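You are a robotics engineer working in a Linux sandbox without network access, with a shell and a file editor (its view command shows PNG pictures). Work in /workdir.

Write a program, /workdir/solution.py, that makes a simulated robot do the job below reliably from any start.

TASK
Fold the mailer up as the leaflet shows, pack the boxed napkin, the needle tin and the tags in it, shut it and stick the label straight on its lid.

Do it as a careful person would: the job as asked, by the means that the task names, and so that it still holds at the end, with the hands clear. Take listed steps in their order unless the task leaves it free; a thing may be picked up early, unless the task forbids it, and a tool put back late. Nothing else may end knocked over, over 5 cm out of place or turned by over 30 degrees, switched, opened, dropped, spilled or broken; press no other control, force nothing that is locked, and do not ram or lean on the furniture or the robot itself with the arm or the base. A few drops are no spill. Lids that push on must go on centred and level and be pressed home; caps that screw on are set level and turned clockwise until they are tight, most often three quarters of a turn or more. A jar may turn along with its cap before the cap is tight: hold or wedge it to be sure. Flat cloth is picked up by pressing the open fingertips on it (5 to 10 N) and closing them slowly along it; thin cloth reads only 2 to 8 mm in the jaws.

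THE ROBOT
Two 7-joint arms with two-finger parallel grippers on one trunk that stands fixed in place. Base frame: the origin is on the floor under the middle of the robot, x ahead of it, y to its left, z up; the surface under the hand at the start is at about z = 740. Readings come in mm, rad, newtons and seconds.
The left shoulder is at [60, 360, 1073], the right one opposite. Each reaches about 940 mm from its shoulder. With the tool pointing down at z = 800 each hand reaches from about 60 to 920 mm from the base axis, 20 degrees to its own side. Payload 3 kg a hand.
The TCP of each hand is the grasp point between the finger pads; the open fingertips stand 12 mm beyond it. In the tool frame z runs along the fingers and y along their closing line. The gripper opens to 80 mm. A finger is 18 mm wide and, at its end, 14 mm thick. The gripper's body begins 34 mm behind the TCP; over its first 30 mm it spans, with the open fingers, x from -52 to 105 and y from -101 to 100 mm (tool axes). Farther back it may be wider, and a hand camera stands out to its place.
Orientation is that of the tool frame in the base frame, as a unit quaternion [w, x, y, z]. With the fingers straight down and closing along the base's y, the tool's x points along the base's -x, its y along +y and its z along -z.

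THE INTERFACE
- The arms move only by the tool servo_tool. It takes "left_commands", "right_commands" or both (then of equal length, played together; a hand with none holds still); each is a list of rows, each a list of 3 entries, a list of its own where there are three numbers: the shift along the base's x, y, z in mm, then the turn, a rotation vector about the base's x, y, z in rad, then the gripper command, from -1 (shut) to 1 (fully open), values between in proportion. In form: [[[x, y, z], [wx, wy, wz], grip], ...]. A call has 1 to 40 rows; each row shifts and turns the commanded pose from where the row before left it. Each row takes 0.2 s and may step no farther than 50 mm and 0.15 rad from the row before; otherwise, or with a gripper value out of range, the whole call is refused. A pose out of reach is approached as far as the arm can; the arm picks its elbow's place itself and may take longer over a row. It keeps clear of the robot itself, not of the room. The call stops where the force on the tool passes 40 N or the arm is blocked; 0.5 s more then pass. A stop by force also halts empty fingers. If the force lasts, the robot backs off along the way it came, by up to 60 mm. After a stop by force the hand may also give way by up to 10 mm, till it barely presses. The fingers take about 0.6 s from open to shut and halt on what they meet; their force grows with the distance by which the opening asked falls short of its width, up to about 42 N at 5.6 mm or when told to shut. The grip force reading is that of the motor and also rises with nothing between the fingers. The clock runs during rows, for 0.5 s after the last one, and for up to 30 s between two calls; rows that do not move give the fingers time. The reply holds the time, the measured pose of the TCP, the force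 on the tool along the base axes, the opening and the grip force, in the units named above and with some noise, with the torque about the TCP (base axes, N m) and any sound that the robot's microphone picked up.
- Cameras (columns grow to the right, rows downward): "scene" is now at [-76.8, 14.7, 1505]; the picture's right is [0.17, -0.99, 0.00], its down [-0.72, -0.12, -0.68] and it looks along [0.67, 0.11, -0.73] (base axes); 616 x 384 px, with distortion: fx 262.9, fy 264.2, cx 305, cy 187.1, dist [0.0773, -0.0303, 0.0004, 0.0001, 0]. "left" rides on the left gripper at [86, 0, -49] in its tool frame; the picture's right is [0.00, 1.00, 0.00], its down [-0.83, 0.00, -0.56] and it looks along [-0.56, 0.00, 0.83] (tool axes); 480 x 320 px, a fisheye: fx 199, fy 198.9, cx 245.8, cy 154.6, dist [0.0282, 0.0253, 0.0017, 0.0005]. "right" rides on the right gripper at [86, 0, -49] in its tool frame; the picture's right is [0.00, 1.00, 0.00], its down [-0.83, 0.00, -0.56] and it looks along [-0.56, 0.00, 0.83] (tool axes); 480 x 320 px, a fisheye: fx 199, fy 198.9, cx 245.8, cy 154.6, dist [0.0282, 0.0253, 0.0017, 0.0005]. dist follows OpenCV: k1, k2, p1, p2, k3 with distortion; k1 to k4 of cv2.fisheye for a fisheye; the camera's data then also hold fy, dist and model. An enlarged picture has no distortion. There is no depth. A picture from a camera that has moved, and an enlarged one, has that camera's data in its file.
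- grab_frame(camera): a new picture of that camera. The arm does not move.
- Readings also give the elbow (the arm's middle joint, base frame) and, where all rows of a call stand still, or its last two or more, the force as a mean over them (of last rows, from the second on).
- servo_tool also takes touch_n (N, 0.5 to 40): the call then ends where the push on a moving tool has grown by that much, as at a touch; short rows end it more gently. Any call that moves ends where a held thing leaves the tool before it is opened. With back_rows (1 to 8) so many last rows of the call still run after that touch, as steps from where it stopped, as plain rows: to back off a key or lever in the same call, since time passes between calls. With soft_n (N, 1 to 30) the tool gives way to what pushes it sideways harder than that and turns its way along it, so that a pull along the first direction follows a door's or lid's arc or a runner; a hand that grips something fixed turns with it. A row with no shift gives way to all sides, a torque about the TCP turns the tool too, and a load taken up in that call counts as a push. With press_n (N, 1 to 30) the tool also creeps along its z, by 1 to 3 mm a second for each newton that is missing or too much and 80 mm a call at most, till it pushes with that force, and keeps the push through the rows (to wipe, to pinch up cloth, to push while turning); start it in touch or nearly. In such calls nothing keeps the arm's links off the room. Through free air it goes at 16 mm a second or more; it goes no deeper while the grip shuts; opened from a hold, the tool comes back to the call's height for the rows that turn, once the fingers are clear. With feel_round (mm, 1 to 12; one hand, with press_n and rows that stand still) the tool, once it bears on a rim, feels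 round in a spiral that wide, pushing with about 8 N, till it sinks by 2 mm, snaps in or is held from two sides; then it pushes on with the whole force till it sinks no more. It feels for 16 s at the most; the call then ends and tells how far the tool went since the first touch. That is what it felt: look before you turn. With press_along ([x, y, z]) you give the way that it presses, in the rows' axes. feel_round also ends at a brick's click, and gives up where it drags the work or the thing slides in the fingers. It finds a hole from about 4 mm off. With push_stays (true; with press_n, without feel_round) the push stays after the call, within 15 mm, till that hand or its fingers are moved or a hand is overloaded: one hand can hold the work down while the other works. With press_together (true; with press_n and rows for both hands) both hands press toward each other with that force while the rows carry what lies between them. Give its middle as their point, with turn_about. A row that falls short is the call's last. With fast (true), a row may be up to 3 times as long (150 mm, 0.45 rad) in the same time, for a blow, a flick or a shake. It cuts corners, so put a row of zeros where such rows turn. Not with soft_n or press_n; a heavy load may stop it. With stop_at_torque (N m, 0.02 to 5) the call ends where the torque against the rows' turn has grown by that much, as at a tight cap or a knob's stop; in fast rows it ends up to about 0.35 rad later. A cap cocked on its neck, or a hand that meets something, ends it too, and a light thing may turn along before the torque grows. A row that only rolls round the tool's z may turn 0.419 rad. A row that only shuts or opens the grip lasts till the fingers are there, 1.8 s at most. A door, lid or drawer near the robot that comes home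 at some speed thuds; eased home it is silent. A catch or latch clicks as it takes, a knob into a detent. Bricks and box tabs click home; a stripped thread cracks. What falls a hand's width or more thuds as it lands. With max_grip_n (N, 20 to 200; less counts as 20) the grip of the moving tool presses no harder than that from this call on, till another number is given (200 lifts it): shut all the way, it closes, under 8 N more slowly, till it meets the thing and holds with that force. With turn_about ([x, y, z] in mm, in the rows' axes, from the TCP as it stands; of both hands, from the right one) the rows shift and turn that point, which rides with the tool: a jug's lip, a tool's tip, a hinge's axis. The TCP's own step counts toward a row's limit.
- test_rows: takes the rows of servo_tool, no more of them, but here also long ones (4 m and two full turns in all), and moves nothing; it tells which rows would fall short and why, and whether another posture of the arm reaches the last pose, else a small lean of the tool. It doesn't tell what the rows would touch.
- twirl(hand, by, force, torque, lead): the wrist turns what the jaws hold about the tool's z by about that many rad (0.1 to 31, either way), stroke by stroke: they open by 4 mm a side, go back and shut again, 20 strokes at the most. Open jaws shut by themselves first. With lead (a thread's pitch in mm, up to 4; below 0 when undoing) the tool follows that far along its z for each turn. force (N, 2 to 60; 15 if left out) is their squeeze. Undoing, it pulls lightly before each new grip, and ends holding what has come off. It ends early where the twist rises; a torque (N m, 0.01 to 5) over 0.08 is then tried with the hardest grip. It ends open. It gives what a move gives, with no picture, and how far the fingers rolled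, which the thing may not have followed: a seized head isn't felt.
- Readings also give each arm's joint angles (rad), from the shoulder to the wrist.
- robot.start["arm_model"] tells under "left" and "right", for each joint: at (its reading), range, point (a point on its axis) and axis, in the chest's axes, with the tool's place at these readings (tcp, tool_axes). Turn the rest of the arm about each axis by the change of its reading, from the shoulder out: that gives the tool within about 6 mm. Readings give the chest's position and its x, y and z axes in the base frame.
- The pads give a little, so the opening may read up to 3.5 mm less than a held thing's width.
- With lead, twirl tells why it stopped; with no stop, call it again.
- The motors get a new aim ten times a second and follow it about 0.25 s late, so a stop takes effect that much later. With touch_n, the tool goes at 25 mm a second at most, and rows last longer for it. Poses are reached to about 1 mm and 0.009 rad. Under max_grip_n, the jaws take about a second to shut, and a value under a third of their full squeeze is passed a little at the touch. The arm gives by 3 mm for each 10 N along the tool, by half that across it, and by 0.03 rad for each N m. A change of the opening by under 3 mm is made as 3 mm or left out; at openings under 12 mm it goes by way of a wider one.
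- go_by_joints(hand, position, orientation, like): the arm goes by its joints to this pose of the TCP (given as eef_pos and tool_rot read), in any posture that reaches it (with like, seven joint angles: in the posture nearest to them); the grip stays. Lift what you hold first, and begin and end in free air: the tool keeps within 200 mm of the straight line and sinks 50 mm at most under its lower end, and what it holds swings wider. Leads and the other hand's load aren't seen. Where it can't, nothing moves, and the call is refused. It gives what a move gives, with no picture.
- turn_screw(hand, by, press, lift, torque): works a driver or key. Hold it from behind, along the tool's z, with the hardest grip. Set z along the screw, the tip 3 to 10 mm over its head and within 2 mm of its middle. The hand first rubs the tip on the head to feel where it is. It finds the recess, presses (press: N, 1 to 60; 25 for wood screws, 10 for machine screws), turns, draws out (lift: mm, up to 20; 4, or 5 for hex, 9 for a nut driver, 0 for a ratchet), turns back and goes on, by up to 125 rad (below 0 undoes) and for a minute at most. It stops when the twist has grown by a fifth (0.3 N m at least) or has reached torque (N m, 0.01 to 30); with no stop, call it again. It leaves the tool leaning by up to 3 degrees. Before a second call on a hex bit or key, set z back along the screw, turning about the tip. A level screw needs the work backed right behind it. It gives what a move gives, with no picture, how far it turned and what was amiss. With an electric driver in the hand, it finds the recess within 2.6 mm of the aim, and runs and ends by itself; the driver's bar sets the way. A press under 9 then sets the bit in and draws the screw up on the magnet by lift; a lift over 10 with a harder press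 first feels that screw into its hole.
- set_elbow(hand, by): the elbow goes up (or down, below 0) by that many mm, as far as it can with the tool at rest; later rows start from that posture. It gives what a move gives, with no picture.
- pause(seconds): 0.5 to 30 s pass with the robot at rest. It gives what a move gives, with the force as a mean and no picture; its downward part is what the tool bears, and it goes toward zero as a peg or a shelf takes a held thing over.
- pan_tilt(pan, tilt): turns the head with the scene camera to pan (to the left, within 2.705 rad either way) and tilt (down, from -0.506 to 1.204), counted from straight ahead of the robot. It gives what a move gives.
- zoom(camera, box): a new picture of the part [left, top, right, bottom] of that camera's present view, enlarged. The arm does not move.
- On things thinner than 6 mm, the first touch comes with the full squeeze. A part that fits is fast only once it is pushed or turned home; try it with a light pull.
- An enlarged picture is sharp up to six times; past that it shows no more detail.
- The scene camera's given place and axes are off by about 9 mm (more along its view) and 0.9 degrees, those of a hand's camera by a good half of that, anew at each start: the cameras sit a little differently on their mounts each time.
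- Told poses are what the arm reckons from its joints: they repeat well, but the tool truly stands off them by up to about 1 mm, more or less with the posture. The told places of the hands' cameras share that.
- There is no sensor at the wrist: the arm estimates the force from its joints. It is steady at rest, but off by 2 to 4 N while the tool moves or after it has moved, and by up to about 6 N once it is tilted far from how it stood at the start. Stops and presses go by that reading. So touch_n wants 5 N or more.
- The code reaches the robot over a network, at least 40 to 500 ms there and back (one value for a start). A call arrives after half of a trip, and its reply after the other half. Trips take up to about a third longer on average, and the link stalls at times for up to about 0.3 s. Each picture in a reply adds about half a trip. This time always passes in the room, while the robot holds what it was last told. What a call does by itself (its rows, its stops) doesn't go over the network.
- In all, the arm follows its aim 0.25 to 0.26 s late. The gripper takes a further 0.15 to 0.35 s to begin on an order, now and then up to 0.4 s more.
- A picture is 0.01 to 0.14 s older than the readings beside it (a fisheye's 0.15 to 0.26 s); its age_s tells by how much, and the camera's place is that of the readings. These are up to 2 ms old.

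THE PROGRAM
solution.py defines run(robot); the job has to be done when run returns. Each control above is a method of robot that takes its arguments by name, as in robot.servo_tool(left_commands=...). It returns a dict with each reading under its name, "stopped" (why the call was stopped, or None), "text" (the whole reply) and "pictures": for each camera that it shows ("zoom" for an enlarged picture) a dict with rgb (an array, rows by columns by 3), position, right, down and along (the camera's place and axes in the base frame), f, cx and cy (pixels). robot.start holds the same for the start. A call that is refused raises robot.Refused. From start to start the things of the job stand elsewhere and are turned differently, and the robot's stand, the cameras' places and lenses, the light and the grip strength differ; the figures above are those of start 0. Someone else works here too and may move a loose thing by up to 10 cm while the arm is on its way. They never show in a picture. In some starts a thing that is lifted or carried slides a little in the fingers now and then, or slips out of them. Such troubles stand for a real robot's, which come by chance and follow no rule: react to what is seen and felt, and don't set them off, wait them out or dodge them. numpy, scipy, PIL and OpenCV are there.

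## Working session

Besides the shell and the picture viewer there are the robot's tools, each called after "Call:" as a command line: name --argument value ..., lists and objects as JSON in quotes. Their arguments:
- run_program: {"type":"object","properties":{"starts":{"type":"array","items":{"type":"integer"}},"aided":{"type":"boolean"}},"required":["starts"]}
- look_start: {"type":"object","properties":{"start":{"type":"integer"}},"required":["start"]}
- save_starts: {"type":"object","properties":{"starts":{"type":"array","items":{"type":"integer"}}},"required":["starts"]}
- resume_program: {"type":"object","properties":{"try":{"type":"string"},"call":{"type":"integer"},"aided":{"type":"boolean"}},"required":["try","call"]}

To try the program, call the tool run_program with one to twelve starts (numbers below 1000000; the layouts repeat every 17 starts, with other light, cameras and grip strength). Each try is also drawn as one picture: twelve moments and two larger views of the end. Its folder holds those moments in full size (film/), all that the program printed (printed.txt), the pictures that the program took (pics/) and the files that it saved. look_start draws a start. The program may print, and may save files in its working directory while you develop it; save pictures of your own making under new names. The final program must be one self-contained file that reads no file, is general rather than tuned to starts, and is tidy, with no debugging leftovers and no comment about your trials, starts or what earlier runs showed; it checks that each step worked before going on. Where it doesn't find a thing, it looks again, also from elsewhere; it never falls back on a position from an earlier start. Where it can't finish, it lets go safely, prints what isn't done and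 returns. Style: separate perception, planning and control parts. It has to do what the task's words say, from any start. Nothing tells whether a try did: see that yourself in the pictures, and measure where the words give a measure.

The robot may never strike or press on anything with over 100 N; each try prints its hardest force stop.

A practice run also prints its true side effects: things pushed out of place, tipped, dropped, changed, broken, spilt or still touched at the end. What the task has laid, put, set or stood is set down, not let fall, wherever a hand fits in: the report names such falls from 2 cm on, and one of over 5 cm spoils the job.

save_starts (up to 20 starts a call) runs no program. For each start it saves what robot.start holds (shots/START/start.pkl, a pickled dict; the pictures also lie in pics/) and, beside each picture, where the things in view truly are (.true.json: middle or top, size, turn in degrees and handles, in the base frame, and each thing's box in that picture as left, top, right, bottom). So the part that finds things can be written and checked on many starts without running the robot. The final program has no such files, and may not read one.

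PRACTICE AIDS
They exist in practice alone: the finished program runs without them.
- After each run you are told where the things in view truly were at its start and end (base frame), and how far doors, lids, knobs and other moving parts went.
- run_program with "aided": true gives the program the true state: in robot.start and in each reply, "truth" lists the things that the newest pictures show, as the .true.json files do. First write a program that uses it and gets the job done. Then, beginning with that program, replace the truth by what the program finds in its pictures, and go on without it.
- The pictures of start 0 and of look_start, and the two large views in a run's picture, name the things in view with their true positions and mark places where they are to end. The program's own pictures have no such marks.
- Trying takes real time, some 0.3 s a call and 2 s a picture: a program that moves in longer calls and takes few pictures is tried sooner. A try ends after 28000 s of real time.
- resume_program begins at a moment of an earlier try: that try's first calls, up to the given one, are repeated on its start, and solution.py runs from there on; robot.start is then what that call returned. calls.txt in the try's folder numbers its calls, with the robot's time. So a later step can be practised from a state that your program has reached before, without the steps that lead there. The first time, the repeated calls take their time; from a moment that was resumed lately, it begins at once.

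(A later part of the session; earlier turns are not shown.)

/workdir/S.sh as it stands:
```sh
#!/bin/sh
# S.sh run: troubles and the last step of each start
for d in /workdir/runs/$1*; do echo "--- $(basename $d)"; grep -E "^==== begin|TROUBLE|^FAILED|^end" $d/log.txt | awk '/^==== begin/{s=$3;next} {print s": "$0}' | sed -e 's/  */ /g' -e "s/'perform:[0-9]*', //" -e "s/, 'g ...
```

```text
start 45: the program ran to its end; ended at 50 s after 38 calls; force stops 0; side effects: none; picture: runs/109_start45/film.png
truly, at the start (base frame, mm): mailer middle [543.0, 85.0, 741.0], turned -59.0 degrees; boxed napkin middle [559.0, -288.0, 754.0], turned -88.0 degrees; mailer inside top [546.0, 87.0, 743.0], turned -59.0 degrees; needle tin middle [479.0, -240.0, 754.0], turned -95.0 degrees; tags middle [479.0, -336.0, 754.0], turned -86.0 degrees; label middle [654.0, -288.0, 821.0], turned -90.0 degrees; mailer front wall middle [471.0, 42.0, 741.0], turned to 0.0 degrees (shut 90.0, open 0.0); mailer left front ear middle [417.0, 135.0, 741.0], turned to -0.0 degrees (shut 90.0, open 0.0); mailer left outer wall middle [481.0, 189.0, 741.0], turned to -0.0 degrees (shut 90.0, open 0.0); order board middle [604.0, -288.0, 743.0], turned -90.0 degrees; label feeder middle [700.0, -288.0, 783.0], turned -90.0 degrees; mailer right front ear middle [528.0, -50.0, 741.0], turned to -0.0 degrees (shut 90.0, open 0.0); mailer left wall top middle [462.0, 220.0, 741.0], turned to -0.0 degrees (shut 90.0, open 0.0); mailer back wall middle [615.0, 129.0, 741.0], turned to -0.0 degrees (shut 90.0, open 0.0); mailer right outer wall middle [605.0, -19.0, 741.0], turned to -0.0 degrees (shut 90.0, open 0.0); mailer left back ear middle [558.0, 220.0, 741.0], turned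 to 0.0 degrees (shut 90.0, open 0.0)
truly, at the end (base frame, mm): mailer middle [543.0, 85.0, 741.0], turned -59.0 degrees; boxed napkin middle [559.0, -288.0, 754.0], turned -88.0 degrees; mailer inside top [546.0, 87.0, 743.0], turned -59.0 degrees; needle tin middle [479.0, -240.0, 754.0], turned -95.0 degrees; tags middle [479.0, -336.0, 754.0], turned -86.0 degrees; label middle [654.0, -288.0, 821.0], turned -90.0 degrees; order board middle [604.0, -288.0, 743.0], turned -90.0 degrees; label feeder middle [700.0, -288.0, 783.0], turned -90.0 degrees; mailer right front ear middle [528.0, -50.0, 741.0], turned to -0.0 degrees (shut 90.0, open 0.0); mailer left inner wall middle [444.0, 250.0, 741.0], turned to -0.0 degrees (shut 90.0, open 0.0); mailer right inner wall middle [642.0, -79.0, 741.0], turned to -0.0 degrees (shut 90.0, open 0.0); mailer right wall top middle [624.0, -49.0, 741.0], turned to -0.0 degrees (shut 90.0, open 0.0); mailer left wall top middle [462.0, 220.0, 741.0], turned to -0.0 degrees (shut 90.0, open 0.0)
truly, parts that move: mailer front wall turns from 90 (shut) to 0 (open) degrees: 0 at the start, 0 to 0 on the way, 0 at the end; mailer left front ear turns from 90 (shut) to 0 (open) degrees: -0 at the start, -0 to -0 on the way, -0 at the end; mailer left outer wall turns from 90 (shut) to 0 (open) degrees: -0 at the start, -0 to -0 on the way, -0 at the end; mailer right front ear turns from 90 (shut) to 0 (open) degrees: -0 at the start, -0 to -0 on the way, -0 at the end; mailer left wall top turns from 90 (shut) to 0 (open) degrees: -0 at the start, -0 to -0 on the way, -0 at the end; mailer back wall turns from 90 (shut) to 0 (open) degrees: -0 at the start, -0 to -0 on the way, -0 at the end; mailer right outer wall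 turns from 90 (shut) to 0 (open) degrees: -0 at the start, -0 to -0 on the way, -0 at the end; mailer left back ear turns from 90 (shut) to 0 (open) degrees: 0 at the start, 0 to 0 on the way, 0 at the end
Trying to find the things: the blank or the order board is not in sight.
Trying to find the things: the blank or the order board is not in sight.
Trying to find the things: the blank or the order board is not in sight.
Trying to find the things: the blank or the order board is not in sight.
FAILED survey

start 46: the program ran to its end; ended at 1615 s after 896 calls; force stops 4, the hardest at 47 N; side effects: none; picture: runs/109_start46/film.png
truly, at the start (base frame, mm): mailer middle [501.0, 173.0, 741.0], turned -141.0 degrees; boxed napkin middle [624.0, -205.0, 754.0], turned 180.0 degrees; mailer inside top [504.0, 170.0, 743.0], turned -141.0 degrees; needle tin middle [675.0, -127.0, 754.0], turned 173.0 degrees; tags middle [579.0, -123.0, 754.0], turned -178.0 degrees; label middle [621.0, -300.0, 821.0], turned 178.0 degrees; mailer front wall middle [448.0, 238.0, 741.0], turned to 0.0 degrees (shut 90.0, open 0.0); mailer left front ear middle [532.0, 305.0, 741.0], turned to -0.0 degrees (shut 90.0, open 0.0); mailer left outer wall middle [595.0, 250.0, 741.0], turned to -0.0 degrees (shut 90.0, open 0.0); label feeder middle [619.0, -346.0, 783.0], turned 178.0 degrees; mailer back wall middle [555.0, 108.0, 741.0], turned to -0.0 degrees (shut 90.0, open 0.0); mailer left wall top middle [623.0, 273.0, 741.0], turned to -0.0 degrees (shut 90.0, open 0.0); order board middle [622.0, -250.0, 743.0], turned 178.0 degrees; mailer right front ear middle [366.0, 169.0, 741.0], turned to -0.0 degrees (shut 90.0, open 0.0); mailer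 left back ear middle [637.0, 178.0, 741.0], turned to 0.0 degrees (shut 90.0, open 0.0); mailer right outer wall middle [408.0, 97.0, 741.0], turned to -0.0 degrees (shut 90.0, open 0.0)
truly, at the end (base frame, mm): mailer middle [529.0, 206.0, 741.0], turned -89.0 degrees; label middle [528.0, 187.0, 806.0], turned -89.0 degrees; label feeder middle [619.0, -346.0, 783.0], turned 178.0 degrees; order board middle [622.0, -250.0, 743.0], turned 178.0 degrees; mailer left wall top middle [527.0, 291.0, 807.0], turned to 85.9 degrees (shut 90.0, open 0.0); mailer left outer wall middle [527.0, 294.0, 774.0], turned to 89.6 degrees (shut 90.0, open 0.0); mailer left inner wall middle [527.0, 287.0, 775.0], turned to 93.4 degrees (shut 90.0, open 0.0); mailer left lid wing middle [529.0, 280.0, 781.0], turned to 96.9 degrees (shut 90.0, open 0.0); mailer lid middle [529.0, 206.0, 804.0], turned to 91.5 degrees (shut 90.0, open 0.0); mailer front wall middle [477.0, 205.0, 774.0], turned to 89.2 degrees (shut 90.0, open 0.0); mailer tuck flap middle [480.0, 205.0, 773.0], turned to 88.1 degrees (shut 90.0, open 0.0)
truly, parts that move: mailer front wall turns from 90 (shut) to 0 (open) degrees: 0 at the start, 0 to 126.3 on the way, 89.2 at the end; mailer left front ear turns from 90 (shut) to 0 (open) degrees: -0 at the start, -0 to 152.8 on the way, 89.4 at the end; mailer left outer wall turns from 90 (shut) to 0 (open) degrees: -0 at the start, -3.5 to 92.9 on the way, 89.6 at the end; mailer back wall turns from 90 (shut) to 0 (open) degrees: -0 at the start, -0.4 to 153.2 on the way, 91.2 at the end; mailer left wall top turns from 90 (shut) to 0 (open) degrees: -0 at the start, -1.3 to 89.6 on the way, 85.9 at the end; mailer right front ear turns from 90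 (shut) to 0 (open) degrees: -0 at the start, -0 to 149.1 on the way, 89.5 at the end; mailer left back ear turns from 90 (shut) to 0 (open) degrees: 0 at the start, -47.8 to 151.4 on the way, 89.5 at the end; mailer right outer wall turns from 90 (shut) to 0 (open) degrees: -0 at the start, -1.1 to 90.5 on the way, 89.6 at the end
Trying to lock the left wall: the tab has not clicked.
Trying to lock the left wall: a pose was out of reach.
end r3121 F89.2 B91.2 L92 T88 lo90 lt86 li93 lfe89 lbe90 lw97 ro90 rt80 ri99 rfe90 rbe90 rw97  napkin(-8,6,11)y0.0 le tin(4,6,27)y1.0 tags(3,4,43)y0.0 label(20,3,66)y0.0t3

start 47: the program ran to its end; ended at 1219 s after 694 calls; force stops 4, the hardest at 42 N; side effects: none; picture: runs/109_start47/film.png
truly, at the start (base frame, mm): mailer middle [555.0, 215.0, 741.0], turned -70.0 degrees; boxed napkin middle [547.0, -270.0, 754.0], turned -108.0 degrees; mailer inside top [559.0, 216.0, 743.0], turned -70.0 degrees; needle tin middle [488.0, -198.0, 754.0], turned -115.0 degrees; tags middle [455.0, -288.0, 754.0], turned -106.0 degrees; label middle [636.0, -303.0, 821.0], turned -110.0 degrees; mailer right front ear middle [514.0, 86.0, 741.0], turned to -0.0 degrees (shut 90.0, open 0.0); mailer front wall middle [477.0, 187.0, 741.0], turned to 0.0 degrees (shut 90.0, open 0.0); mailer right outer wall middle [596.0, 101.0, 741.0], turned to -0.0 degrees (shut 90.0, open 0.0); mailer right wall top middle [608.0, 67.0, 741.0], turned to -0.0 degrees (shut 90.0, open 0.0); mailer right inner wall middle [620.0, 34.0, 741.0], turned to -0.0 degrees (shut 90.0, open 0.0); mailer right back ear middle [669.0, 141.0, 741.0], turned to 0.0 degrees (shut 90.0, open 0.0); mailer back wall middle [635.0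, 243.0, 741.0], turned to -0.0 degrees (shut 90.0, open 0.0); label feeder middle [679.0, -319.0, 783.0], turned -110.0 degrees; mailer left front ear middle [442.0, 288.0, 741.0], turned to -0.0 degrees (shut 90.0, open 0.0); mailer left outer wall middle [515.0, 329.0, 741.0], turned to -0.0 degrees (shut 90.0, open 0.0)
truly, at the end (base frame, mm): mailer middle [540.0, 200.0, 741.0], turned -60.0 degrees; boxed napkin middle [548.0, -270.0, 754.0], turned -108.0 degrees; mailer inside top [543.0, 202.0, 743.0], turned -60.0 degrees; needle tin middle [489.0, -197.0, 754.0], turned -115.0 degrees; tags middle [456.0, -287.0, 754.0], turned -106.0 degrees; label middle [645.0, -300.0, 821.0], turned -105.0 degrees; order board middle [591.0, -286.0, 743.0], turned -110.0 degrees; label feeder middle [682.0, -318.0, 783.0], turned -111.0 degrees; mailer left lid wing middle [590.0, 315.0, 832.0], turned to 96.6 degrees (shut 90.0, open 0.0); mailer left wall top middle [497.0, 274.0, 807.0], turned to 80.0 degrees (shut 90.0, open 0.0); mailer left outer wall middle [496.0, 277.0, 774.0], turned to 89.6 degrees (shut 90.0, open 0.0); mailer left inner wall middle [499.0, 271.0, 776.0], turned to 99.2 degrees (shut 90.0, open 0.0); mailer left front ear middle [473.0, 260.0, 772.0], turned to 89.5 degrees (shut 90.0, open 0.0); mailer tuck flap middle [681.0, 281.0, 838.0], turned to 66.4 degrees (shut 90.0, open 0.0); mailer lid middle [628.0, 251.0, 809.0], turned to -86.8 degrees (shut 90.0, open 0.0)
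truly, parts that move: mailer right front ear turns from 90 (shut) to 0 (open) degrees: -0 at the start, -49.6 to 160.6 on the way, 89.5 at the end; mailer front wall turns from 90 (shut) to 0 (open) degrees: 0 at the start, 0 to 153.1 on the way, 90.4 at the end; mailer right outer wall turns from 90 (shut) to 0 (open) degrees: -0 at the start, -2 to 90.5 on the way, 89.6 at the end; mailer right wall top turns from 90 (shut) to 0 (open) degrees: -0 at the start, -0.4 to 82.6 on the way, 80.6 at the end; mailer right inner wall turns from 90 (shut) to 0 (open) degrees: -0 at the start, -28.3 to 154.5 on the way, 98.7 at the end; mailer right back ear turns from 90 (shut) to 0 (open) degrees: 0 at the start, -26.8 to 160.6 on the way, 89.5 at the end; mailer back wall turns from 90 (shut) to 0 (open) degrees: -0 at the start, -0.1 to 153.7 on the way, 89.3 at the end; mailer left front ear turns from 90 (shut) to 0 (open) degrees: -0 at the start, -49.6 to 159.7 on the way, 89.5 at the end
Trying to fold the right ears in: a hand was held back.
Trying to pack the boxed napkin: a hand was held back.
Trying to pack the boxed napkin: a hand was held back.
Trying to pack the boxed napkin: a move was stopped: stopped in row 2 (right hand): the force on the tool passed its limit at 42 N (the readings are from after the stop); the commanded pose is now the measured one.
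Trying to pack the boxed napkin: a hand was held back.
FAILED napkin
end r2447 F90.4 B89.3 L-87 T66 lo90 lt80 li99 lfe90 lbe90 lw97 ro90 rt81 ri99 rfe90 rbe90 rw97

start 49: the program ran to its end; ended at 1528 s after 814 calls; force stops 0; side effects: none; picture: runs/109_start49/film.png
truly, at the start (base frame, mm): mailer middle [498.0, 267.0, 741.0], turned -35.0 degrees; boxed napkin middle [609.0, -213.0, 754.0], turned -9.0 degrees; mailer inside top [500.0, 270.0, 743.0], turned -35.0 degrees; needle tin middle [547.0, -283.0, 754.0], turned -16.0 degrees; tags middle [641.0, -300.0, 754.0], turned -7.0 degrees; label middle [626.0, -119.0, 821.0], turned -11.0 degrees; mailer right outer wall middle [598.0, 198.0, 741.0], turned to -0.0 degrees (shut 90.0, open 0.0); mailer right front ear middle [540.0, 138.0, 741.0], turned to -0.0 degrees (shut 90.0, open 0.0); mailer front wall middle [451.0, 198.0, 741.0], turned to 0.0 degrees (shut 90.0, open 0.0); mailer right wall top middle [627.0, 178.0, 741.0], turned to -0.0 degrees (shut 90.0, open 0.0); mailer right back ear middle [634.0, 274.0, 741.0], turned to 0.0 degrees (shut 90.0, open 0.0); mailer back wall middle [546.0, 336.0, 741.0], turned to -0.0 degrees (shut 90.0, open 0.0); mailer right inner wall middle [656.0, 158.0, 741.0], turned to -0.0 degrees (shut 90.0, open 0.0); mailer left front ear middle [363.0, 260.0, 741.0], turned to -0.0 degrees (shut 90.0, open 0.0); mailer left outer wall middle [399.0, 336.0, 741.0], turned to -0.0 degrees (shut 90.0, open 0.0); mailer right lid wing middle [676.0, 347.0, 741.0], turned to 0.0 degrees (shut 90.0, open 0.0)
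truly, at the end (base frame, mm): mailer middle [503.0, 202.0, 741.0], turned -90.0 degrees; label middle [504.0, 181.0, 806.0], turned -89.0 degrees; mailer left wall top middle [502.0, 287.0, 807.0], turned to 87.6 degrees (shut 90.0, open 0.0); order board middle [619.0, -173.0, 743.0], turned -9.0 degrees; mailer left outer wall middle [502.0, 291.0, 774.0], turned to 89.6 degrees (shut 90.0, open 0.0); mailer left inner wall middle [502.0, 284.0, 775.0], turned to 91.7 degrees (shut 90.0, open 0.0); mailer left lid wing middle [504.0, 276.0, 781.0], turned to 98.1 degrees (shut 90.0, open 0.0); label feeder middle [634.0, -78.0, 783.0], turned -9.0 degrees; mailer lid middle [503.0, 202.0, 804.0], turned to 91.5 degrees (shut 90.0, open 0.0); mailer front wall middle [451.0, 202.0, 774.0], turned to 89.2 degrees (shut 90.0, open 0.0); mailer tuck flap middle [454.0, 202.0, 773.0], turned to 88.1 degrees (shut 90.0, open 0.0)
truly, parts that move: mailer right outer wall turns from 90 (shut) to 0 (open) degrees: -0 at the start, -1.4 to 90.5 on the way, 89.6 at the end; mailer right front ear turns from 90 (shut) to 0 (open) degrees: -0 at the start, -55.9 to 163.1 on the way, 89.6 at the end; mailer front wall turns from 90 (shut) to 0 (open) degrees: 0 at the start, 0 to 155 on the way, 89.2 at the end; mailer right wall top turns from 90 (shut) to 0 (open) degrees: -0 at the start, -0.2 to 92.8 on the way, 89.7 at the end; mailer right back ear turns from 90 (shut) to 0 (open) degrees: 0 at the start, -15.7 to 151.9 on the way, 89.5 at the end; mailer back wall turns from 90 (shut) to 0 (open) degrees: -0 at the start, -0.1 to 149.2 on the way, 91.2 at the end; mailer right inner wall turns from 90 (shut) to 0 (open) degrees: -0 at the start, -27.1 to 154.5 on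 the way, 89.6 at the end; mailer left front ear turns from 90 (shut) to 0 (open) degrees: -0 at the start, -55.9 to 163 on the way, 89.5 at the end
Trying to crease the left inner wall: the mailer does not look as it should.
end r2824 F89.2 B91.2 L92 T88 lo90 lt88 li92 lfe90 lbe90 lw98 ro90 rt90 ri90 rfe90 rbe90 rw93  napkin(3,5,11)y1.0 le tin(-2,4,27)y1.0 tags(-2,4,43)y0.0 label(21,5,66)y1.0t3

start 50: the program ran to its end; ended at 1441 s after 848 calls; force stops 1, the hardest at 40 N; side effects: none; picture: runs/109_start50/film.png
truly, at the start (base frame, mm): mailer middle [473.0, 327.0, 741.0], turned -77.0 degrees; boxed napkin middle [489.0, -129.0, 754.0], turned -113.0 degrees; mailer inside top [477.0, 328.0, 743.0], turned -77.0 degrees; needle tin middle [437.0, -51.0, 754.0], turned -120.0 degrees; tags middle [396.0, -138.0, 754.0], turned -111.0 degrees; label middle [575.0, -170.0, 821.0], turned -115.0 degrees; label feeder middle [616.0, -189.0, 783.0], turned -115.0 degrees; order board middle [529.0, -148.0, 743.0], turned -115.0 degrees; mailer back wall middle [555.0, 346.0, 741.0], turned to -0.0 degrees (shut 90.0, open 0.0); mailer right back ear middle [578.0, 241.0, 741.0], turned to 0.0 degrees (shut 90.0, open 0.0); mailer lid middle [635.0, 364.0, 741.0], turned to -0.0 degrees (shut 90.0, open 0.0); mailer right outer wall middle [500.0, 209.0, 741.0], turned to -0.0 degrees (shut 90.0, open 0.0); mailer right lid wing middle [658.0, 266.0, 741.0], turned to 0.0 degrees (shut 90.0, open 0.0); mailer right wall top middle [508.0, 174.0, 741.0], turned to -0.0 degrees (shut 90.0, open 0.0); mailer left back ear middle [529.0, 450.0, 741.0], turned to 0.0 degrees (shut 90.0, open 0.0); mailer front wall middle [392.0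, 308.0, 741.0], turned to 0.0 degrees (shut 90.0, open 0.0)
truly, at the end (base frame, mm): mailer middle [475.0, 199.0, 741.0], turned -90.0 degrees; label middle [477.0, 178.0, 806.0], turned -90.0 degrees; label feeder middle [616.0, -189.0, 783.0], turned -115.0 degrees; order board middle [529.0, -148.0, 743.0], turned -115.0 degrees; mailer left wall top middle [474.0, 284.0, 807.0], turned to 80.3 degrees (shut 90.0, open 0.0); mailer left outer wall middle [474.0, 288.0, 774.0], turned to 89.7 degrees (shut 90.0, open 0.0); mailer left inner wall middle [474.0, 281.0, 776.0], turned to 99.0 degrees (shut 90.0, open 0.0); mailer left lid wing middle [476.0, 274.0, 780.0], turned to 94.9 degrees (shut 90.0, open 0.0); mailer lid middle [475.0, 199.0, 804.0], turned to 91.5 degrees (shut 90.0, open 0.0); mailer front wall middle [423.0, 199.0, 774.0], turned to 89.2 degrees (shut 90.0, open 0.0); mailer tuck flap middle [426.0, 199.0, 773.0], turned to 88.1 degrees (shut 90.0, open 0.0)
truly, parts that move: mailer back wall turns from 90 (shut) to 0 (open) degrees: -0 at the start, -0.1 to 147.8 on the way, 91.2 at the end; mailer right back ear turns from 90 (shut) to 0 (open) degrees: 0 at the start, -13.4 to 154.4 on the way, 89.5 at the end; mailer lid turns from 90 (shut) to 0 (open) degrees: -0 at the start, -140 to 91.5 on the way, 91.5 at the end; mailer right outer wall turns from 90 (shut) to 0 (open) degrees: -0 at the start, -2 to 90.5 on the way, 89.6 at the end; mailer right lid wing turns from 90 (shut) to 0 (open) degrees: 0 at the start, 0 to 172 on the way, 97.2 at the end; mailer right wall top turns from 90 (shut) to 0 (open) degrees: -0 at the start, -1.7 to 92.7 on the way, 90.1 at the end; mailer left back ear turns from 90 (shut) to 0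 (open) degrees: 0 at the start, -27.8 to 151.5 on the way, 89.5 at the end; mailer front wall turns from 90 (shut) to 0 (open) degrees: 0 at the start, 0 to 154 on the way, 89.2 at the end
Trying to fold the right ears in: a hand was held back.
Trying to pack the needle tin: the needle tin is not in the fingers.
end r2749 F89.2 B91.2 L92 T88 lo90 lt80 li99 lfe90 lbe90 lw95 ro90 rt90 ri89 rfe90 rbe90 rw97  napkin(1,2,11)y0.0 le tin(2,4,27)y1.0 tags(2,2,43)y0.0 label(23,4,66)y0.0t3

start 42: the program ran to its end; ended at 1721 s after 929 calls; force stops 5, the hardest at 40 N; side effects: none; picture: runs/109_start42/film.png
truly, at the start (base frame, mm): mailer middle [631.0, 234.0, 741.0], turned -37.0 degrees; boxed napkin middle [682.0, -138.0, 754.0], turned 99.0 degrees; mailer inside top [633.0, 238.0, 743.0], turned -37.0 degrees; needle tin middle [768.0, -176.0, 754.0], turned 92.0 degrees; tags middle [756.0, -81.0, 754.0], turned 101.0 degrees; label middle [588.0, -150.0, 821.0], turned 97.0 degrees; label feeder middle [543.0, -155.0, 783.0], turned 97.0 degrees; order board middle [638.0, -143.0, 743.0], turned 97.0 degrees; mailer left front ear middle [495.0, 234.0, 741.0], turned to -0.0 degrees (shut 90.0, open 0.0); mailer left wall top middle [506.0, 330.0, 741.0], turned to -0.0 degrees (shut 90.0, open 0.0); mailer left outer wall middle [535.0, 308.0, 741.0], turned to -0.0 degrees (shut 90.0, open 0.0); mailer left inner wall middle [479.0, 351.0, 741.0], turned to -0.0 degrees (shut 90.0, open 0.0); mailer front wall middle [580.0, 168.0, 741.0], turned to 0.0 degrees (shut 90.0, open 0.0); mailer left back ear middle [596.0, 365.0, 741.0], turned to 0.0 degrees (shut 90.0, open 0.0); mailer back wall middle [682.0, 301.0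, 741.0], turned to -0.0 degrees (shut 90.0, open 0.0); mailer right front ear middle [666.0, 104.0, 741.0], turned to -0.0 degrees (shut 90.0, open 0.0)
truly, at the end (base frame, mm): mailer middle [532.0, 205.0, 741.0], turned -60.0 degrees; label middle [540.0, 186.0, 806.0], turned -60.0 degrees; label feeder middle [543.0, -155.0, 783.0], turned 97.0 degrees; mailer left wall top middle [489.0, 279.0, 807.0], turned to 89.8 degrees (shut 90.0, open 0.0); mailer left outer wall middle [487.0, 282.0, 774.0], turned to 89.6 degrees (shut 90.0, open 0.0); mailer left inner wall middle [491.0, 275.0, 775.0], turned to 89.5 degrees (shut 90.0, open 0.0); mailer left front ear middle [464.0, 264.0, 773.0], turned to 89.4 degrees (shut 90.0, open 0.0); mailer left lid wing middle [502.0, 259.0, 786.0], turned to 129.3 degrees (shut 90.0, open 0.0); order board middle [638.0, -143.0, 743.0], turned 97.0 degrees; mailer lid middle [532.0, 205.0, 804.0], turned to 91.5 degrees (shut 90.0, open 0.0); mailer back wall middle [576.0, 230.0, 774.0], turned to 91.1 degrees (shut 90.0, open 0.0)
truly, parts that move: mailer left front ear turns from 90 (shut) to 0 (open) degrees: -0 at the start, -52.1 to 156.1 on the way, 89.4 at the end; mailer left wall top turns from 90 (shut) to 0 (open) degrees: -0 at the start, -0.4 to 93.5 on the way, 89.8 at the end; mailer left outer wall turns from 90 (shut) to 0 (open) degrees: -0 at the start, -2.2 to 90.4 on the way, 89.6 at the end; mailer left inner wall turns from 90 (shut) to 0 (open) degrees: -0 at the start, -25.1 to 154.4 on the way, 89.5 at the end; mailer front wall turns from 90 (shut) to 0 (open) degrees: 0 at the start, 0 to 154 on the way, 89.2 at the end; mailer left back ear turns from 90 (shut) to 0 (open) degrees: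 0 at the start, -36.2 to 148.4 on the way, 89.5 at the end; mailer back wall turns from 90 (shut) to 0 (open) degrees: -0 at the start, -0.1 to 150.2 on the way, 91.1 at the end; mailer right front ear turns from 90 (shut) to 0 (open) degrees: -0 at the start, -52.1 to 161.4 on the way, 89.5 at the end
Trying to fold the right ears in: a hand was held back.
Trying to shut the lid: a move was stopped: stopped in row 9 (left hand): the force on the tool passed its limit at 40 N (the readings are from after the stop); the commanded pose is now the measured one.
Trying to shut the lid: a move was stopped: stopped in row 5 (left hand): the force on the tool passed its limit at 40 N (the readings are from after the stop); the commanded pose is now the measured one.
end r3223 F89.2 B91.1 L92 T88 lo90 lt90 li90 lfe89 lbe90 lw129 ro90 rt88 ri91 rfe90 rbe90 rw98  napkin(-3,1,11)y0.0 le tin(14,2,27)y0.0 tags(16,0,43)y0.0 label(23,-6,66)y0.0t3

start 48: the program ran to its end; ended at 1438 s after 821 calls; force stops 0; side effects: none; picture: runs/109_start48/film.png
truly, at the start (base frame, mm): mailer middle [555.0, 323.0, 741.0], turned -88.0 degrees; boxed napkin middle [770.0, -152.0, 754.0], turned 21.0 degrees; mailer inside top [559.0, 323.0, 743.0], turned -88.0 degrees; needle tin middle [750.0, -244.0, 754.0], turned 14.0 degrees; tags middle [841.0, -212.0, 754.0], turned 23.0 degrees; label middle [739.0, -62.0, 821.0], turned 19.0 degrees; order board middle [755.0, -110.0, 743.0], turned 19.0 degrees; label feeder middle [724.0, -19.0, 783.0], turned 19.0 degrees; mailer front wall middle [471.0, 320.0, 741.0], turned to -0.0 degrees (shut 90.0, open 0.0); mailer right front ear middle [477.0, 212.0, 741.0], turned to -0.0 degrees (shut 90.0,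 open 0.0); mailer right outer wall middle [560.0, 202.0, 741.0], turned to -0.0 degrees (shut 90.0, open 0.0); mailer left front ear middle [468.0, 427.0, 741.0], turned to -0.0 degrees (shut 90.0, open 0.0); mailer right wall top middle [561.0, 166.0, 741.0], turned to -0.0 degrees (shut 90.0, open 0.0); mailer back wall middle [639.0, 326.0, 741.0], turned to -0.0 degrees (shut 90.0, open 0.0); mailer left outer wall middle [550.0, 444.0, 741.0], turned to -0.0 degrees (shut 90.0, open 0.0); mailer right inner wall middle [562.0, 131.0, 741.0], turned to -0.0 degrees (shut 90.0, open 0.0)
truly, at the end (base frame, mm): mailer middle [528.0, 243.0, 741.0], turned -60.0 degrees; label middle [535.0, 225.0, 806.0], turned -62.0 degrees; mailer left wall top middle [485.0, 317.0, 807.0], turned to 80.8 degrees (shut 90.0, open 0.0); mailer left outer wall middle [483.0, 320.0, 774.0], turned to 89.6 degrees (shut 90.0, open 0.0); mailer left inner wall middle [486.0, 313.0, 776.0], turned to 98.5 degrees (shut 90.0, open 0.0); mailer left lid wing middle [492.0, 308.0, 781.0], turned to 96.5 degrees (shut 90.0, open 0.0); mailer left front ear middle [459.0, 302.0, 773.0], turned to 89.5 degrees (shut 90.0, open 0.0); mailer lid middle [528.0, 243.0, 804.0], turned to 91.5 degrees (shut 90.0, open 0.0); mailer back wall middle [572.0, 269.0, 774.0], turned to 91.1 degrees (shut 90.0, open 0.0); mailer tuck flap middle [486.0, 218.0, 773.0], turned to 88.1 degrees (shut 90.0, open 0.0); mailer front wall middle [483.0, 217.0, 774.0], turned to 89.2 degrees (shut 90.0, open 0.0)
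truly, parts that move: mailer front wall turns from 90 (shut) to 0 (open) degrees: -0 at the start, -0.3 to 152.6 on the way, 89.2 at the end; mailer right front ear turns from 90 (shut) to 0 (open) degrees: -0 at the start, -47.3 to 154.9 on the way, 89.4 at the end; mailer right outer wall turns from 90 (shut) to 0 (open) degrees: -0 at the start, -0.7 to 90.5 on the way, 89.6 at the end; mailer left front ear turns from 90 (shut) to 0 (open) degrees: -0 at the start, -47.3 to 161 on the way, 89.5 at the end; mailer right wall top turns from 90 (shut) to 0 (open) degrees: -0 at the start, -1.6 to 90.5 on the way, 87.1 at the end; mailer back wall turns from 90 (shut) to 0 (open) degrees: -0 at the start, -0.2 to 149.3 on the way, 91.1 at the end; mailer left outer wall turns from 90 (shut) to 0 (open) degrees: -0 at the start, -1.8 to 90.5 on the way, 89.6 at the end; mailer right inner wall turns from 90 (shut) to 0 (open) degrees: -0 at the start, -26.4 to 154.5 on the way, 92.2 at the end
end r2843 F89.2 B91.1 L92 T88 lo90 lt81 li98 lfe90 lbe90 lw96 ro90 rt87 ri92 rfe89 rbe90 rw94  napkin(4,-1,11)y1.0 le tin(3,1,27)y1.0 tags(1,-3,43)y1.0 label(20,-5,66)y-2.0t3

start 44: the program ran to its end; ended at 1539 s after 798 calls; force stops 0; side effects: none; picture: runs/109_start44/film.png
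truly, at the start (base frame, mm): mailer middle [453.0, 136.0, 741.0], turned -86.0 degrees; boxed napkin middle [512.0, -239.0, 754.0], turned -173.0 degrees; mailer inside top [457.0, 136.0, 743.0], turned -86.0 degrees; needle tin middle [553.0, -155.0, 754.0], turned -180.0 degrees; tags middle [457.0, -163.0, 754.0], turned -171.0 degrees; label middle [521.0, -334.0, 821.0], turned -175.0 degrees; label feeder middle [525.0, -379.0, 783.0], turned -175.0 degrees; order board middle [516.0, -283.0, 743.0], turned -175.0 degrees; mailer back wall middle [537.0, 142.0, 741.0], turned to -0.0 degrees (shut 90.0, open 0.0); mailer right inner wall middle [468.0, -55.0, 741.0], turned to -0.0 degrees (shut 90.0, open 0.0); mailer lid middle [619.0, 149.0, 741.0], turned to -0.0 degrees (shut 90.0, open 0.0); mailer left back ear middle [527.0, 250.0, 741.0], turned to 0.0 degrees (shut 90.0, open 0.0); mailer right back ear middle [544.0, 35.0, 741.0], turned to 0.0 degrees (shut 90.0, open 0.0); mailer left outer wall middle [444.0, 257.0, 741.0], turned to -0.0 degrees (shut 90.0, open 0.0); mailer right outer wall middle [462.0, 15.0, 741.0], turned to -0.0 degrees (shut 90.0, open 0.0); mailer front wall middle [370.0, 130.0, 741.0], turned to 0.0 degrees (shut 90.0, open 0.0)
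truly, at the end (base frame, mm): mailer middle [468.0, 218.0, 741.0], turned -89.0 degrees; label middle [470.0, 199.0, 806.0], turned -88.0 degrees; label feeder middle [525.0, -379.0, 783.0], turned -175.0 degrees; order board middle [516.0, -283.0, 743.0], turned -175.0 degrees; mailer left wall top middle [466.0, 303.0, 807.0], turned to 86.6 degrees (shut 90.0, open 0.0); mailer left outer wall middle [466.0, 306.0, 774.0], turned to 89.6 degrees (shut 90.0, open 0.0); mailer left inner wall middle [466.0, 299.0, 775.0], turned to 92.7 degrees (shut 90.0, open 0.0); mailer left lid wing middle [468.0, 292.0, 781.0], turned to 96.0 degrees (shut 90.0, open 0.0); mailer lid middle [469.0, 218.0, 804.0], turned to 91.5 degrees (shut 90.0, open 0.0); teal stitched napkin middle [686.0, 702.0, 741.0], its own corners [[818.0, 581.0, 741.0], [809.0, 825.0, 742.0], [562.0, 818.0, 741.0], [571.0, 575.0, 743.0]], 100% lying open; mailer front wall middle [416.0, 216.0, 774.0], turned to 89.2 degrees (shut 90.0, open 0.0); mailer tuck flap middle [419.0, 216.0, 773.0], turned to 88.1 degrees (shut 90.0, open 0.0); mailer back wall middle [519.0, 219.0, 774.0], turned to 91.1 degrees (shut 90.0, open 0.0)
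truly, parts that move: mailer back wall turns from 90 (shut) to 0 (open) degrees: -0 at the start, -0.1 to 149.6 on the way, 91.1 at the end; mailer right inner wall turns from 90 (shut) to 0 (open) degrees: -0 at the start, -28 to 154.5 on the way, 89.6 at the end; mailer lid turns from 90 (shut) to 0 (open) degrees: -0 at the start, -140 to 91.5 on the way, 91.5 at the end; mailer left back ear turns from 90 (shut) to 0 (open) degrees: 0 at the start, -33.7 to 151.9 on the way, 89.5 at the end; mailer right back ear turns from 90 (shut) to 0 (open) degrees: 0 at the start, -16.9 to 154 on the way, 89.5 at the end; mailer left outer wall turns from 90 (shut) to 0 (open) degrees: -0 at the start, -2.6 to 90.5 on the way, 89.6 at the end; mailer right outer wall turns from 90 (shut) to 0 (open) degrees: -0 at the start, -0.8 to 90.5 on the way, 89.6 at the end; mailer front wall turns from 90 (shut) to 0 (open) degrees: 0 at the start, 0 to 157.2 on the way, 89.2 at the end
end r2973 F89.2 B91.1 L92 T88 lo90 lt87 li93 lfe89 lbe90 lw96 ro90 rt90 ri90 rfe90 rbe90 rw96  napkin(4,2,11)y0.0 le tin(3,-1,27)y1.0 tags(1,-2,43)y0.0 label(20,0,66)y1.0t3

start 43: the program ran to its end; ended at 1740 s after 877 calls; force stops 0; side effects: none; picture: runs/109_start43/film.png
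truly, at the start (base frame, mm): mailer middle [664.0, 215.0, 741.0], turned -65.0 degrees; boxed napkin middle [817.0, -197.0, 754.0], turned 78.0 degrees; mailer inside top [667.0, 217.0, 743.0], turned -65.0 degrees; needle tin middle [884.0, -262.0, 754.0], turned 71.0 degrees; tags middle [906.0, -169.0, 754.0], turned 80.0 degrees; label middle [724.0, -175.0, 821.0], turned 76.0 degrees; mailer left front ear middle [543.0, 277.0, 741.0], turned to -0.0 degrees (shut 90.0, open 0.0); mailer front wall middle [588.0, 179.0, 741.0], turned to 0.0 degrees (shut 90.0, open 0.0); mailer left outer wall middle [612.0, 325.0, 741.0], turned to -0.0 degrees (shut 90.0, open 0.0); mailer left wall top middle [596.0, 357.0, 741.0], turned to -0.0 degrees (shut 90.0, open 0.0); mailer right front ear middle [635.0, 83.0, 741.0], turned to -0.0 degrees (shut 90.0, open 0.0); mailer left inner wall middle [581.0, 389.0, 741.0], turned to -0.0 degrees (shut 90.0, open 0.0); label feeder middle [680.0, -164.0, 783.0], turned 76.0 degrees; mailer left back ear middle [692.0, 348.0, 741.0], turned to 0.0 degrees (shut 90.0, open 0.0); mailer right outer wall middle [715.0, 106.0, 741.0], turned to -0.0 degrees (shut 90.0, open 0.0); mailer back wall middle [740.0, 251.0, 741.0], turned to -0.0 degrees (shut 90.0, open 0.0)
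truly, at the end (base frame, mm): mailer middle [566.0, 201.0, 741.0], turned -59.0 degrees; label middle [572.0, 182.0, 806.0], turned -59.0 degrees; mailer left wall top middle [523.0, 274.0, 807.0], turned to 86.4 degrees (shut 90.0, open 0.0); label feeder middle [681.0, -164.0, 783.0], turned 77.0 degrees; mailer left outer wall middle [521.0, 277.0, 774.0], turned to 89.6 degrees (shut 90.0, open 0.0); mailer left inner wall middle [525.0, 271.0, 775.0], turned to 93.0 degrees (shut 90.0, open 0.0); mailer left lid wing middle [529.0, 266.0, 780.0], turned to 94.7 degrees (shut 90.0, open 0.0); mailer left front ear middle [498.0, 259.0, 773.0], turned to 89.5 degrees (shut 90.0, open 0.0)
truly, parts that move: mailer left front ear turns from 90 (shut) to 0 (open) degrees: -0 at the start, -43.1 to 156.9 on the way, 89.5 at the end; mailer front wall turns from 90 (shut) to 0 (open) degrees: 0 at the start, -0.4 to 151.5 on the way, 89.2 at the end; mailer left outer wall turns from 90 (shut) to 0 (open) degrees: -0 at the start, -1 to 90.4 on the way, 89.6 at the end; mailer left wall top turns from 90 (shut) to 0 (open) degrees: -0 at the start, -0.6 to 89.8 on the way, 86.4 at the end; mailer right front ear turns from 90 (shut) to 0 (open) degrees: -0 at the start, -43.1 to 157.2 on the way, 89.4 at the end; mailer left inner wall turns from 90 (shut) to 0 (open) degrees: -0 at the start, -25.4 to 154.4 on the way, 93 at the end; mailer left back ear turns from 90 (shut) to 0 (open) degrees: 0 at the start, -28.6 to 147.7 on the way, 89.5 at the end; mailer right outer wall turns from 90 (shut) to 0 (open) degrees: -0 at the start, -2 to 90.5 on the way, 89.6 at the end
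Trying to fold the right ears in: a hand was held back.
end r3102 F89.2 B91.1 L92 T88 lo90 lt86 li93 lfe90 lbe90 lw95 ro90 rt90 ri90 rfe89 rbe90 rw98  napkin(5,-1,11)y-1.0 le tin(2,2,27)y1.0 tags(0,-3,43)y0.0 label(21,-7,66)y0.0t3
```

```bash
cd /workdir; sort -k2 -n mem.log | tail -2; sort -k4 -n mem.log | tail -1; ./S.sh 109 230; for d in runs/109_*; do grep -E "^== " $d/log.txt | tail -1 | cut -c1-50; done
```

```text
01:37:43 1435 2549 0.40 25 1791
01:38:43 1491 2493 0.33 25 1874
02:16:44 1371 2613 0.58 23 1744
--- 109_start39
press_label: end r2620 F89.2 B91.2 L92 T88 lo90 lt79 li100 lfe90 lbe90 lw95 ro90 rt77 ri102 rfe90 rbe90 rw97 napkin(5,-2,11)y0.0 le tin(-1,2,27)y1.0 tags(0,0,43)y1.0 label(23,1,66)y0.0t3
--- 109_start40
press_label: end r2755 F89.2 B91.2 L92 T88 lo90 lt78 li101 lfe90 lbe90 lw97 ro90 rt89 ri90 rfe90 rbe90 rw96 napkin(2,2,11)y0.0 le tin(-1,5,27)y1.0 tags(-1,5,43)y1.0 label(20,2,66)y0.0t3
--- 109_start41
right_side: TROUBLE ('the tab has not clicked',) ['right_side:2114', '_side:2104'] F88.9 B88.5 L-89 T66 lo90 lt77 li102 lfe90 lbe90 lw90 ro2 rt16 ri93 rfe56 rbe80 rw95
right_side: TROUBLE ('a move was stopped: stopped in row 11 (right hand): the force on the tool passed its limit at 47 N (the readings are from after the stop); the commanded pose is now the measured one',) ['right_side:2114', '_s
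right_side: TROUBLE ('a move was stopped: stopped in row 12 (right hand): the force on the tool passed its limit at 42 N (the readings are from after the stop); the commanded pose is now the measured one',) ['right_side:2114', '_s
right_side: TROUBLE ('a move was stopped: stopped in row 12 (right hand): the force on the tool passed its limit at 40 N (the readings are from after the stop); the commanded pose is now the measured one',) ['right_side:2114', '_s
right_side: FAILED right_side
right_side: end r2738 F90.4 B89.4 L-85 T66 lo90 lt76 li103 lfe90 lbe90 lw90 ro39 rt72 ri10 rfe85 rbe86 rw95 
--- 109_start42
right_ears: TROUBLE ('a hand was held back',) ['right_ears:2000', '_ears:1990'] F92.9 B65 L-88 T67 lo2 li91 lfe-27 lbe-15 lw90 ro-2 rt4 ri86 rfe96 rbe90 rw92
lid: TROUBLE ('a move was stopped: stopped in row 9 (left hand): the force on the tool passed its limit at 40 N (the readings are from after the stop); the commanded pose is now the measured one',) ['lid:2280'] F89.4 B90.0 L83 T96
lid: TROUBLE ('a move was stopped: stopped in row 5 (left hand): the force on the tool passed its limit at 40 N (the readings are from after the stop); the commanded pose is now the measured one',) ['lid:2279'] F90.0 B89.4 L92 T88
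press_label: end r3223 F89.2 B91.1 L92 T88 lo90 lt90 li90 lfe89 lbe90 lw129 ro90 rt88 ri91 rfe90 rbe90 rw98 napkin(-3,1,11)y0.0 le tin(14,2,27)y0.0 tags(16,0,43)y0.0 label(23,-6,66)y0.0t3
--- 109_start43
right_ears: TROUBLE ('a hand was held back',) ['right_ears:2000', '_ears:1990'] F92.9 B64 L-88 T67 lo2 li88 lfe-23 lbe-11 lw90 ro-2 rt4 ri86 rfe96 rbe90 rw93
lay_label: TROUBLE ('go_by_joints was refused: it found no way there; nothing moved',) ['lay_label:2342', '_line_up:2321', '_swing:2296', 'swing:1515', 'call:1388'] F89.6 B90.3 L90 T89 lo90 lt87 li93 lfe89 lbe90 lw95 ro90 rt90 ri9
press_label: end r3102 F89.2 B91.1 L92 T88 lo90 lt86 li93 lfe90 lbe90 lw95 ro90 rt90 ri90 rfe89 rbe90 rw98 napkin(5,-1,11)y-1.0 le tin(2,2,27)y1.0 tags(0,-3,43)y0.0 label(21,-7,66)y0.0t3
--- 109_start44
press_label: end r2973 F89.2 B91.1 L92 T88 lo90 lt87 li93 lfe89 lbe90 lw96 ro90 rt90 ri90 rfe90 rbe90 rw96 napkin(4,2,11)y0.0 le tin(3,-1,27)y1.0 tags(1,-2,43)y0.0 label(20,0,66)y1.0t3
--- 109_start45
survey: TROUBLE ('the blank or the order board is not in sight',) ['survey:1628', '_overview:1624'] 
survey: TROUBLE ('the blank or the order board is not in sight',) ['survey:1628', '_overview:1624'] 
survey: TROUBLE ('the blank or the order board is not in sight',) ['survey:1628', '_overview:1624'] 
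survey: TROUBLE ('the blank or the order board is not in sight',) ['survey:1628', '_overview:1624'] 
survey: FAILED survey
--- 109_start46
left_side: TROUBLE ('the tab has not clicked',) ['left_side:2111', '_side:2104'] F66 B81 L-78 T66 lo53 lt36 li62 lfe86 lbe89 lw90 rt4 ri86 rfe85 rbe92 rw95
left_side: TROUBLE ('a pose was out of reach',) ['left_side:2111', '_side:2100', '_lock:2075', '_change_hold:2058', 'let_go:1782'] F82 B82 L-78 T66 lo90 lt77 li104 lfe90 lbe90 lw90 rt4 ri86 rfe85 rbe92 rw95
press_label: end r3121 F89.2 B91.2 L92 T88 lo90 lt86 li93 lfe89 lbe90 lw97 ro90 rt80 ri99 rfe90 rbe90 rw97 napkin(-8,6,11)y0.0 le tin(4,6,27)y1.0 tags(3,4,43)y0.0 label(20,3,66)y0.0t3
--- 109_start47
right_ears: TROUBLE ('a hand was held back',) ['right_ears:2000', '_ears:1990'] F92.8 B69 L-88 T67 lo2 li86 lfe-27 lbe-25 lw90 ro-2 rt4 ri86 rfe96 rbe94 rw94
napkin: TROUBLE ('a hand was held back',) ['napkin:2234', '_stow:2223', '_take:2175', '_descend:2135'] F90.4 B89.3 L-87 T66 lo90 lt80 li99 lfe90 lbe90 lw97 ro90 rt81 ri99 rfe90 rbe90 rw97
napkin: TROUBLE ('a hand was held back',) ['napkin:2234', '_stow:2223', '_take:2175', '_descend:2135'] F90.4 B89.3 L-87 T66 lo90 lt80 li99 lfe90 lbe90 lw97 ro90 rt81 ri99 rfe90 rbe90 rw97
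napkin: TROUBLE ('a move was stopped: stopped in row 2 (right hand): the force on the tool passed its limit at 42 N (the readings are from after the stop); the commanded pose is now the measured one',) ['napkin:2234', '_stow:2223'
napkin: TROUBLE ('a hand was held back',) ['napkin:2234', '_stow:2223', '_take:2175', '_descend:2135'] F90.4 B89.3 L-87 T66 lo90 lt80 li99 lfe90 lbe90 lw97 ro90 rt81 ri99 rfe90 rbe90 rw97
napkin: FAILED napkin
napkin: end r2447 F90.4 B89.3 L-87 T66 lo90 lt80 li99 lfe90 lbe90 lw97 ro90 rt81 ri99 rfe90 rbe90 rw97 
--- 109_start48
lay_label: TROUBLE ('go_by_joints was refused: it found no way there; nothing moved',) ['lay_label:2342', '_line_up:2321', '_swing:2296', 'swing:1515', 'call:1388'] F89.8 B90.3 L90 T89 lo90 lt81 li98 lfe90 lbe90 lw96 ro90 rt87 ri9
lay_label: TROUBLE ('go_by_joints was refused: it found no way there; nothing moved',) ['lay_label:2342', '_line_up:2321', '_swing:2296', 'swing:1524', 'swing:1515', 'call:1388'] F89.8 B90.3 L90 T89 lo90 lt81 li98 lfe90 lbe90 lw96
press_label: end r2843 F89.2 B91.1 L92 T88 lo90 lt81 li98 lfe90 lbe90 lw96 ro90 rt87 ri92 rfe89 rbe90 rw94 napkin(4,-1,11)y1.0 le tin(3,1,27)y1.0 tags(1,-3,43)y1.0 label(20,-5,66)y-2.0t3
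--- 109_start49
left_inner_wall: TROUBLE ('the mailer does not look as it should',) ['left_inner_wall:1902', '_single:1897', '_begin:1890', 'bring:1840', 'see:1672'] lo-2 lbe9 rfe7
lay_label: TROUBLE ('go_by_joints was refused: it found no way there; nothing moved',) ['lay_label:2342', '_line_up:2321', '_swing:2296', 'swing:1515', 'call:1388'] F89.8 B90.2 L91 T89 lo90 lt88 li91 lfe89 lbe90 lw98 ro90 rt90 ri8
press_label: end r2824 F89.2 B91.2 L92 T88 lo90 lt88 li92 lfe90 lbe90 lw98 ro90 rt90 ri90 rfe90 rbe90 rw93 napkin(3,5,11)y1.0 le tin(-2,4,27)y1.0 tags(-2,4,43)y0.0 label(21,5,66)y1.0t3
--- 109_start50
right_ears: TROUBLE ('a hand was held back',) ['right_ears:2000', '_ears:1990'] F92.8 B63 L-87 T67 lo2 li89 lfe-29 lbe-10 lw90 ro-2 rt4 ri86 rfe96 rbe91 rw95
needle_tin: TROUBLE ('the needle tin is not in the fingers',) ['needle_tin:2237', '_stow:2225', '_set_in:2196', '_check_hold:2159'] F89.0 B88.8 L-86 T66 lo90 lt80 li99 lfe90 lbe90 lw95 ro90 rt90 ri89 rfe89 rbe89 rw97
press_label: end r2749 F89.2 B91.2 L92 T88 lo90 lt80 li99 lfe90 lbe90 lw95 ro90 rt90 ri89 rfe90 rbe90 rw97 napkin(1,2,11)y0.0 le tin(2,4,27)y1.0 tags(2,2,43)y0.0 label(23,4,66)y0.0t3
== press_label t1360.4 r2615 m186 (499,200,-90) L9
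== press_label t1472.3 r2748 m186 (533,208,-89) L9
== left_side t968.7 r2005 m187 (531,208,-90) F90.8
== press_label t1714.4 r3218 m186 (533,209,-60) L9
== press_label t1732.0 r3095 m187 (567,204,-59) L9
== press_label t1531.1 r2967 m186 (469,219,-88) L9
== press_label t1608.1 r3114 m186 (524,207,-89) L9
== place_box t1102.2 r2281 m186 (540,200,-60)  
== press_label t1431.7 r2837 m187 (529,245,-59) L9
== press_label t1520.8 r2818 m186 (499,202,-90) L9
== press_label t1434.5 r2744 m186 (473,201,-90) L9
```

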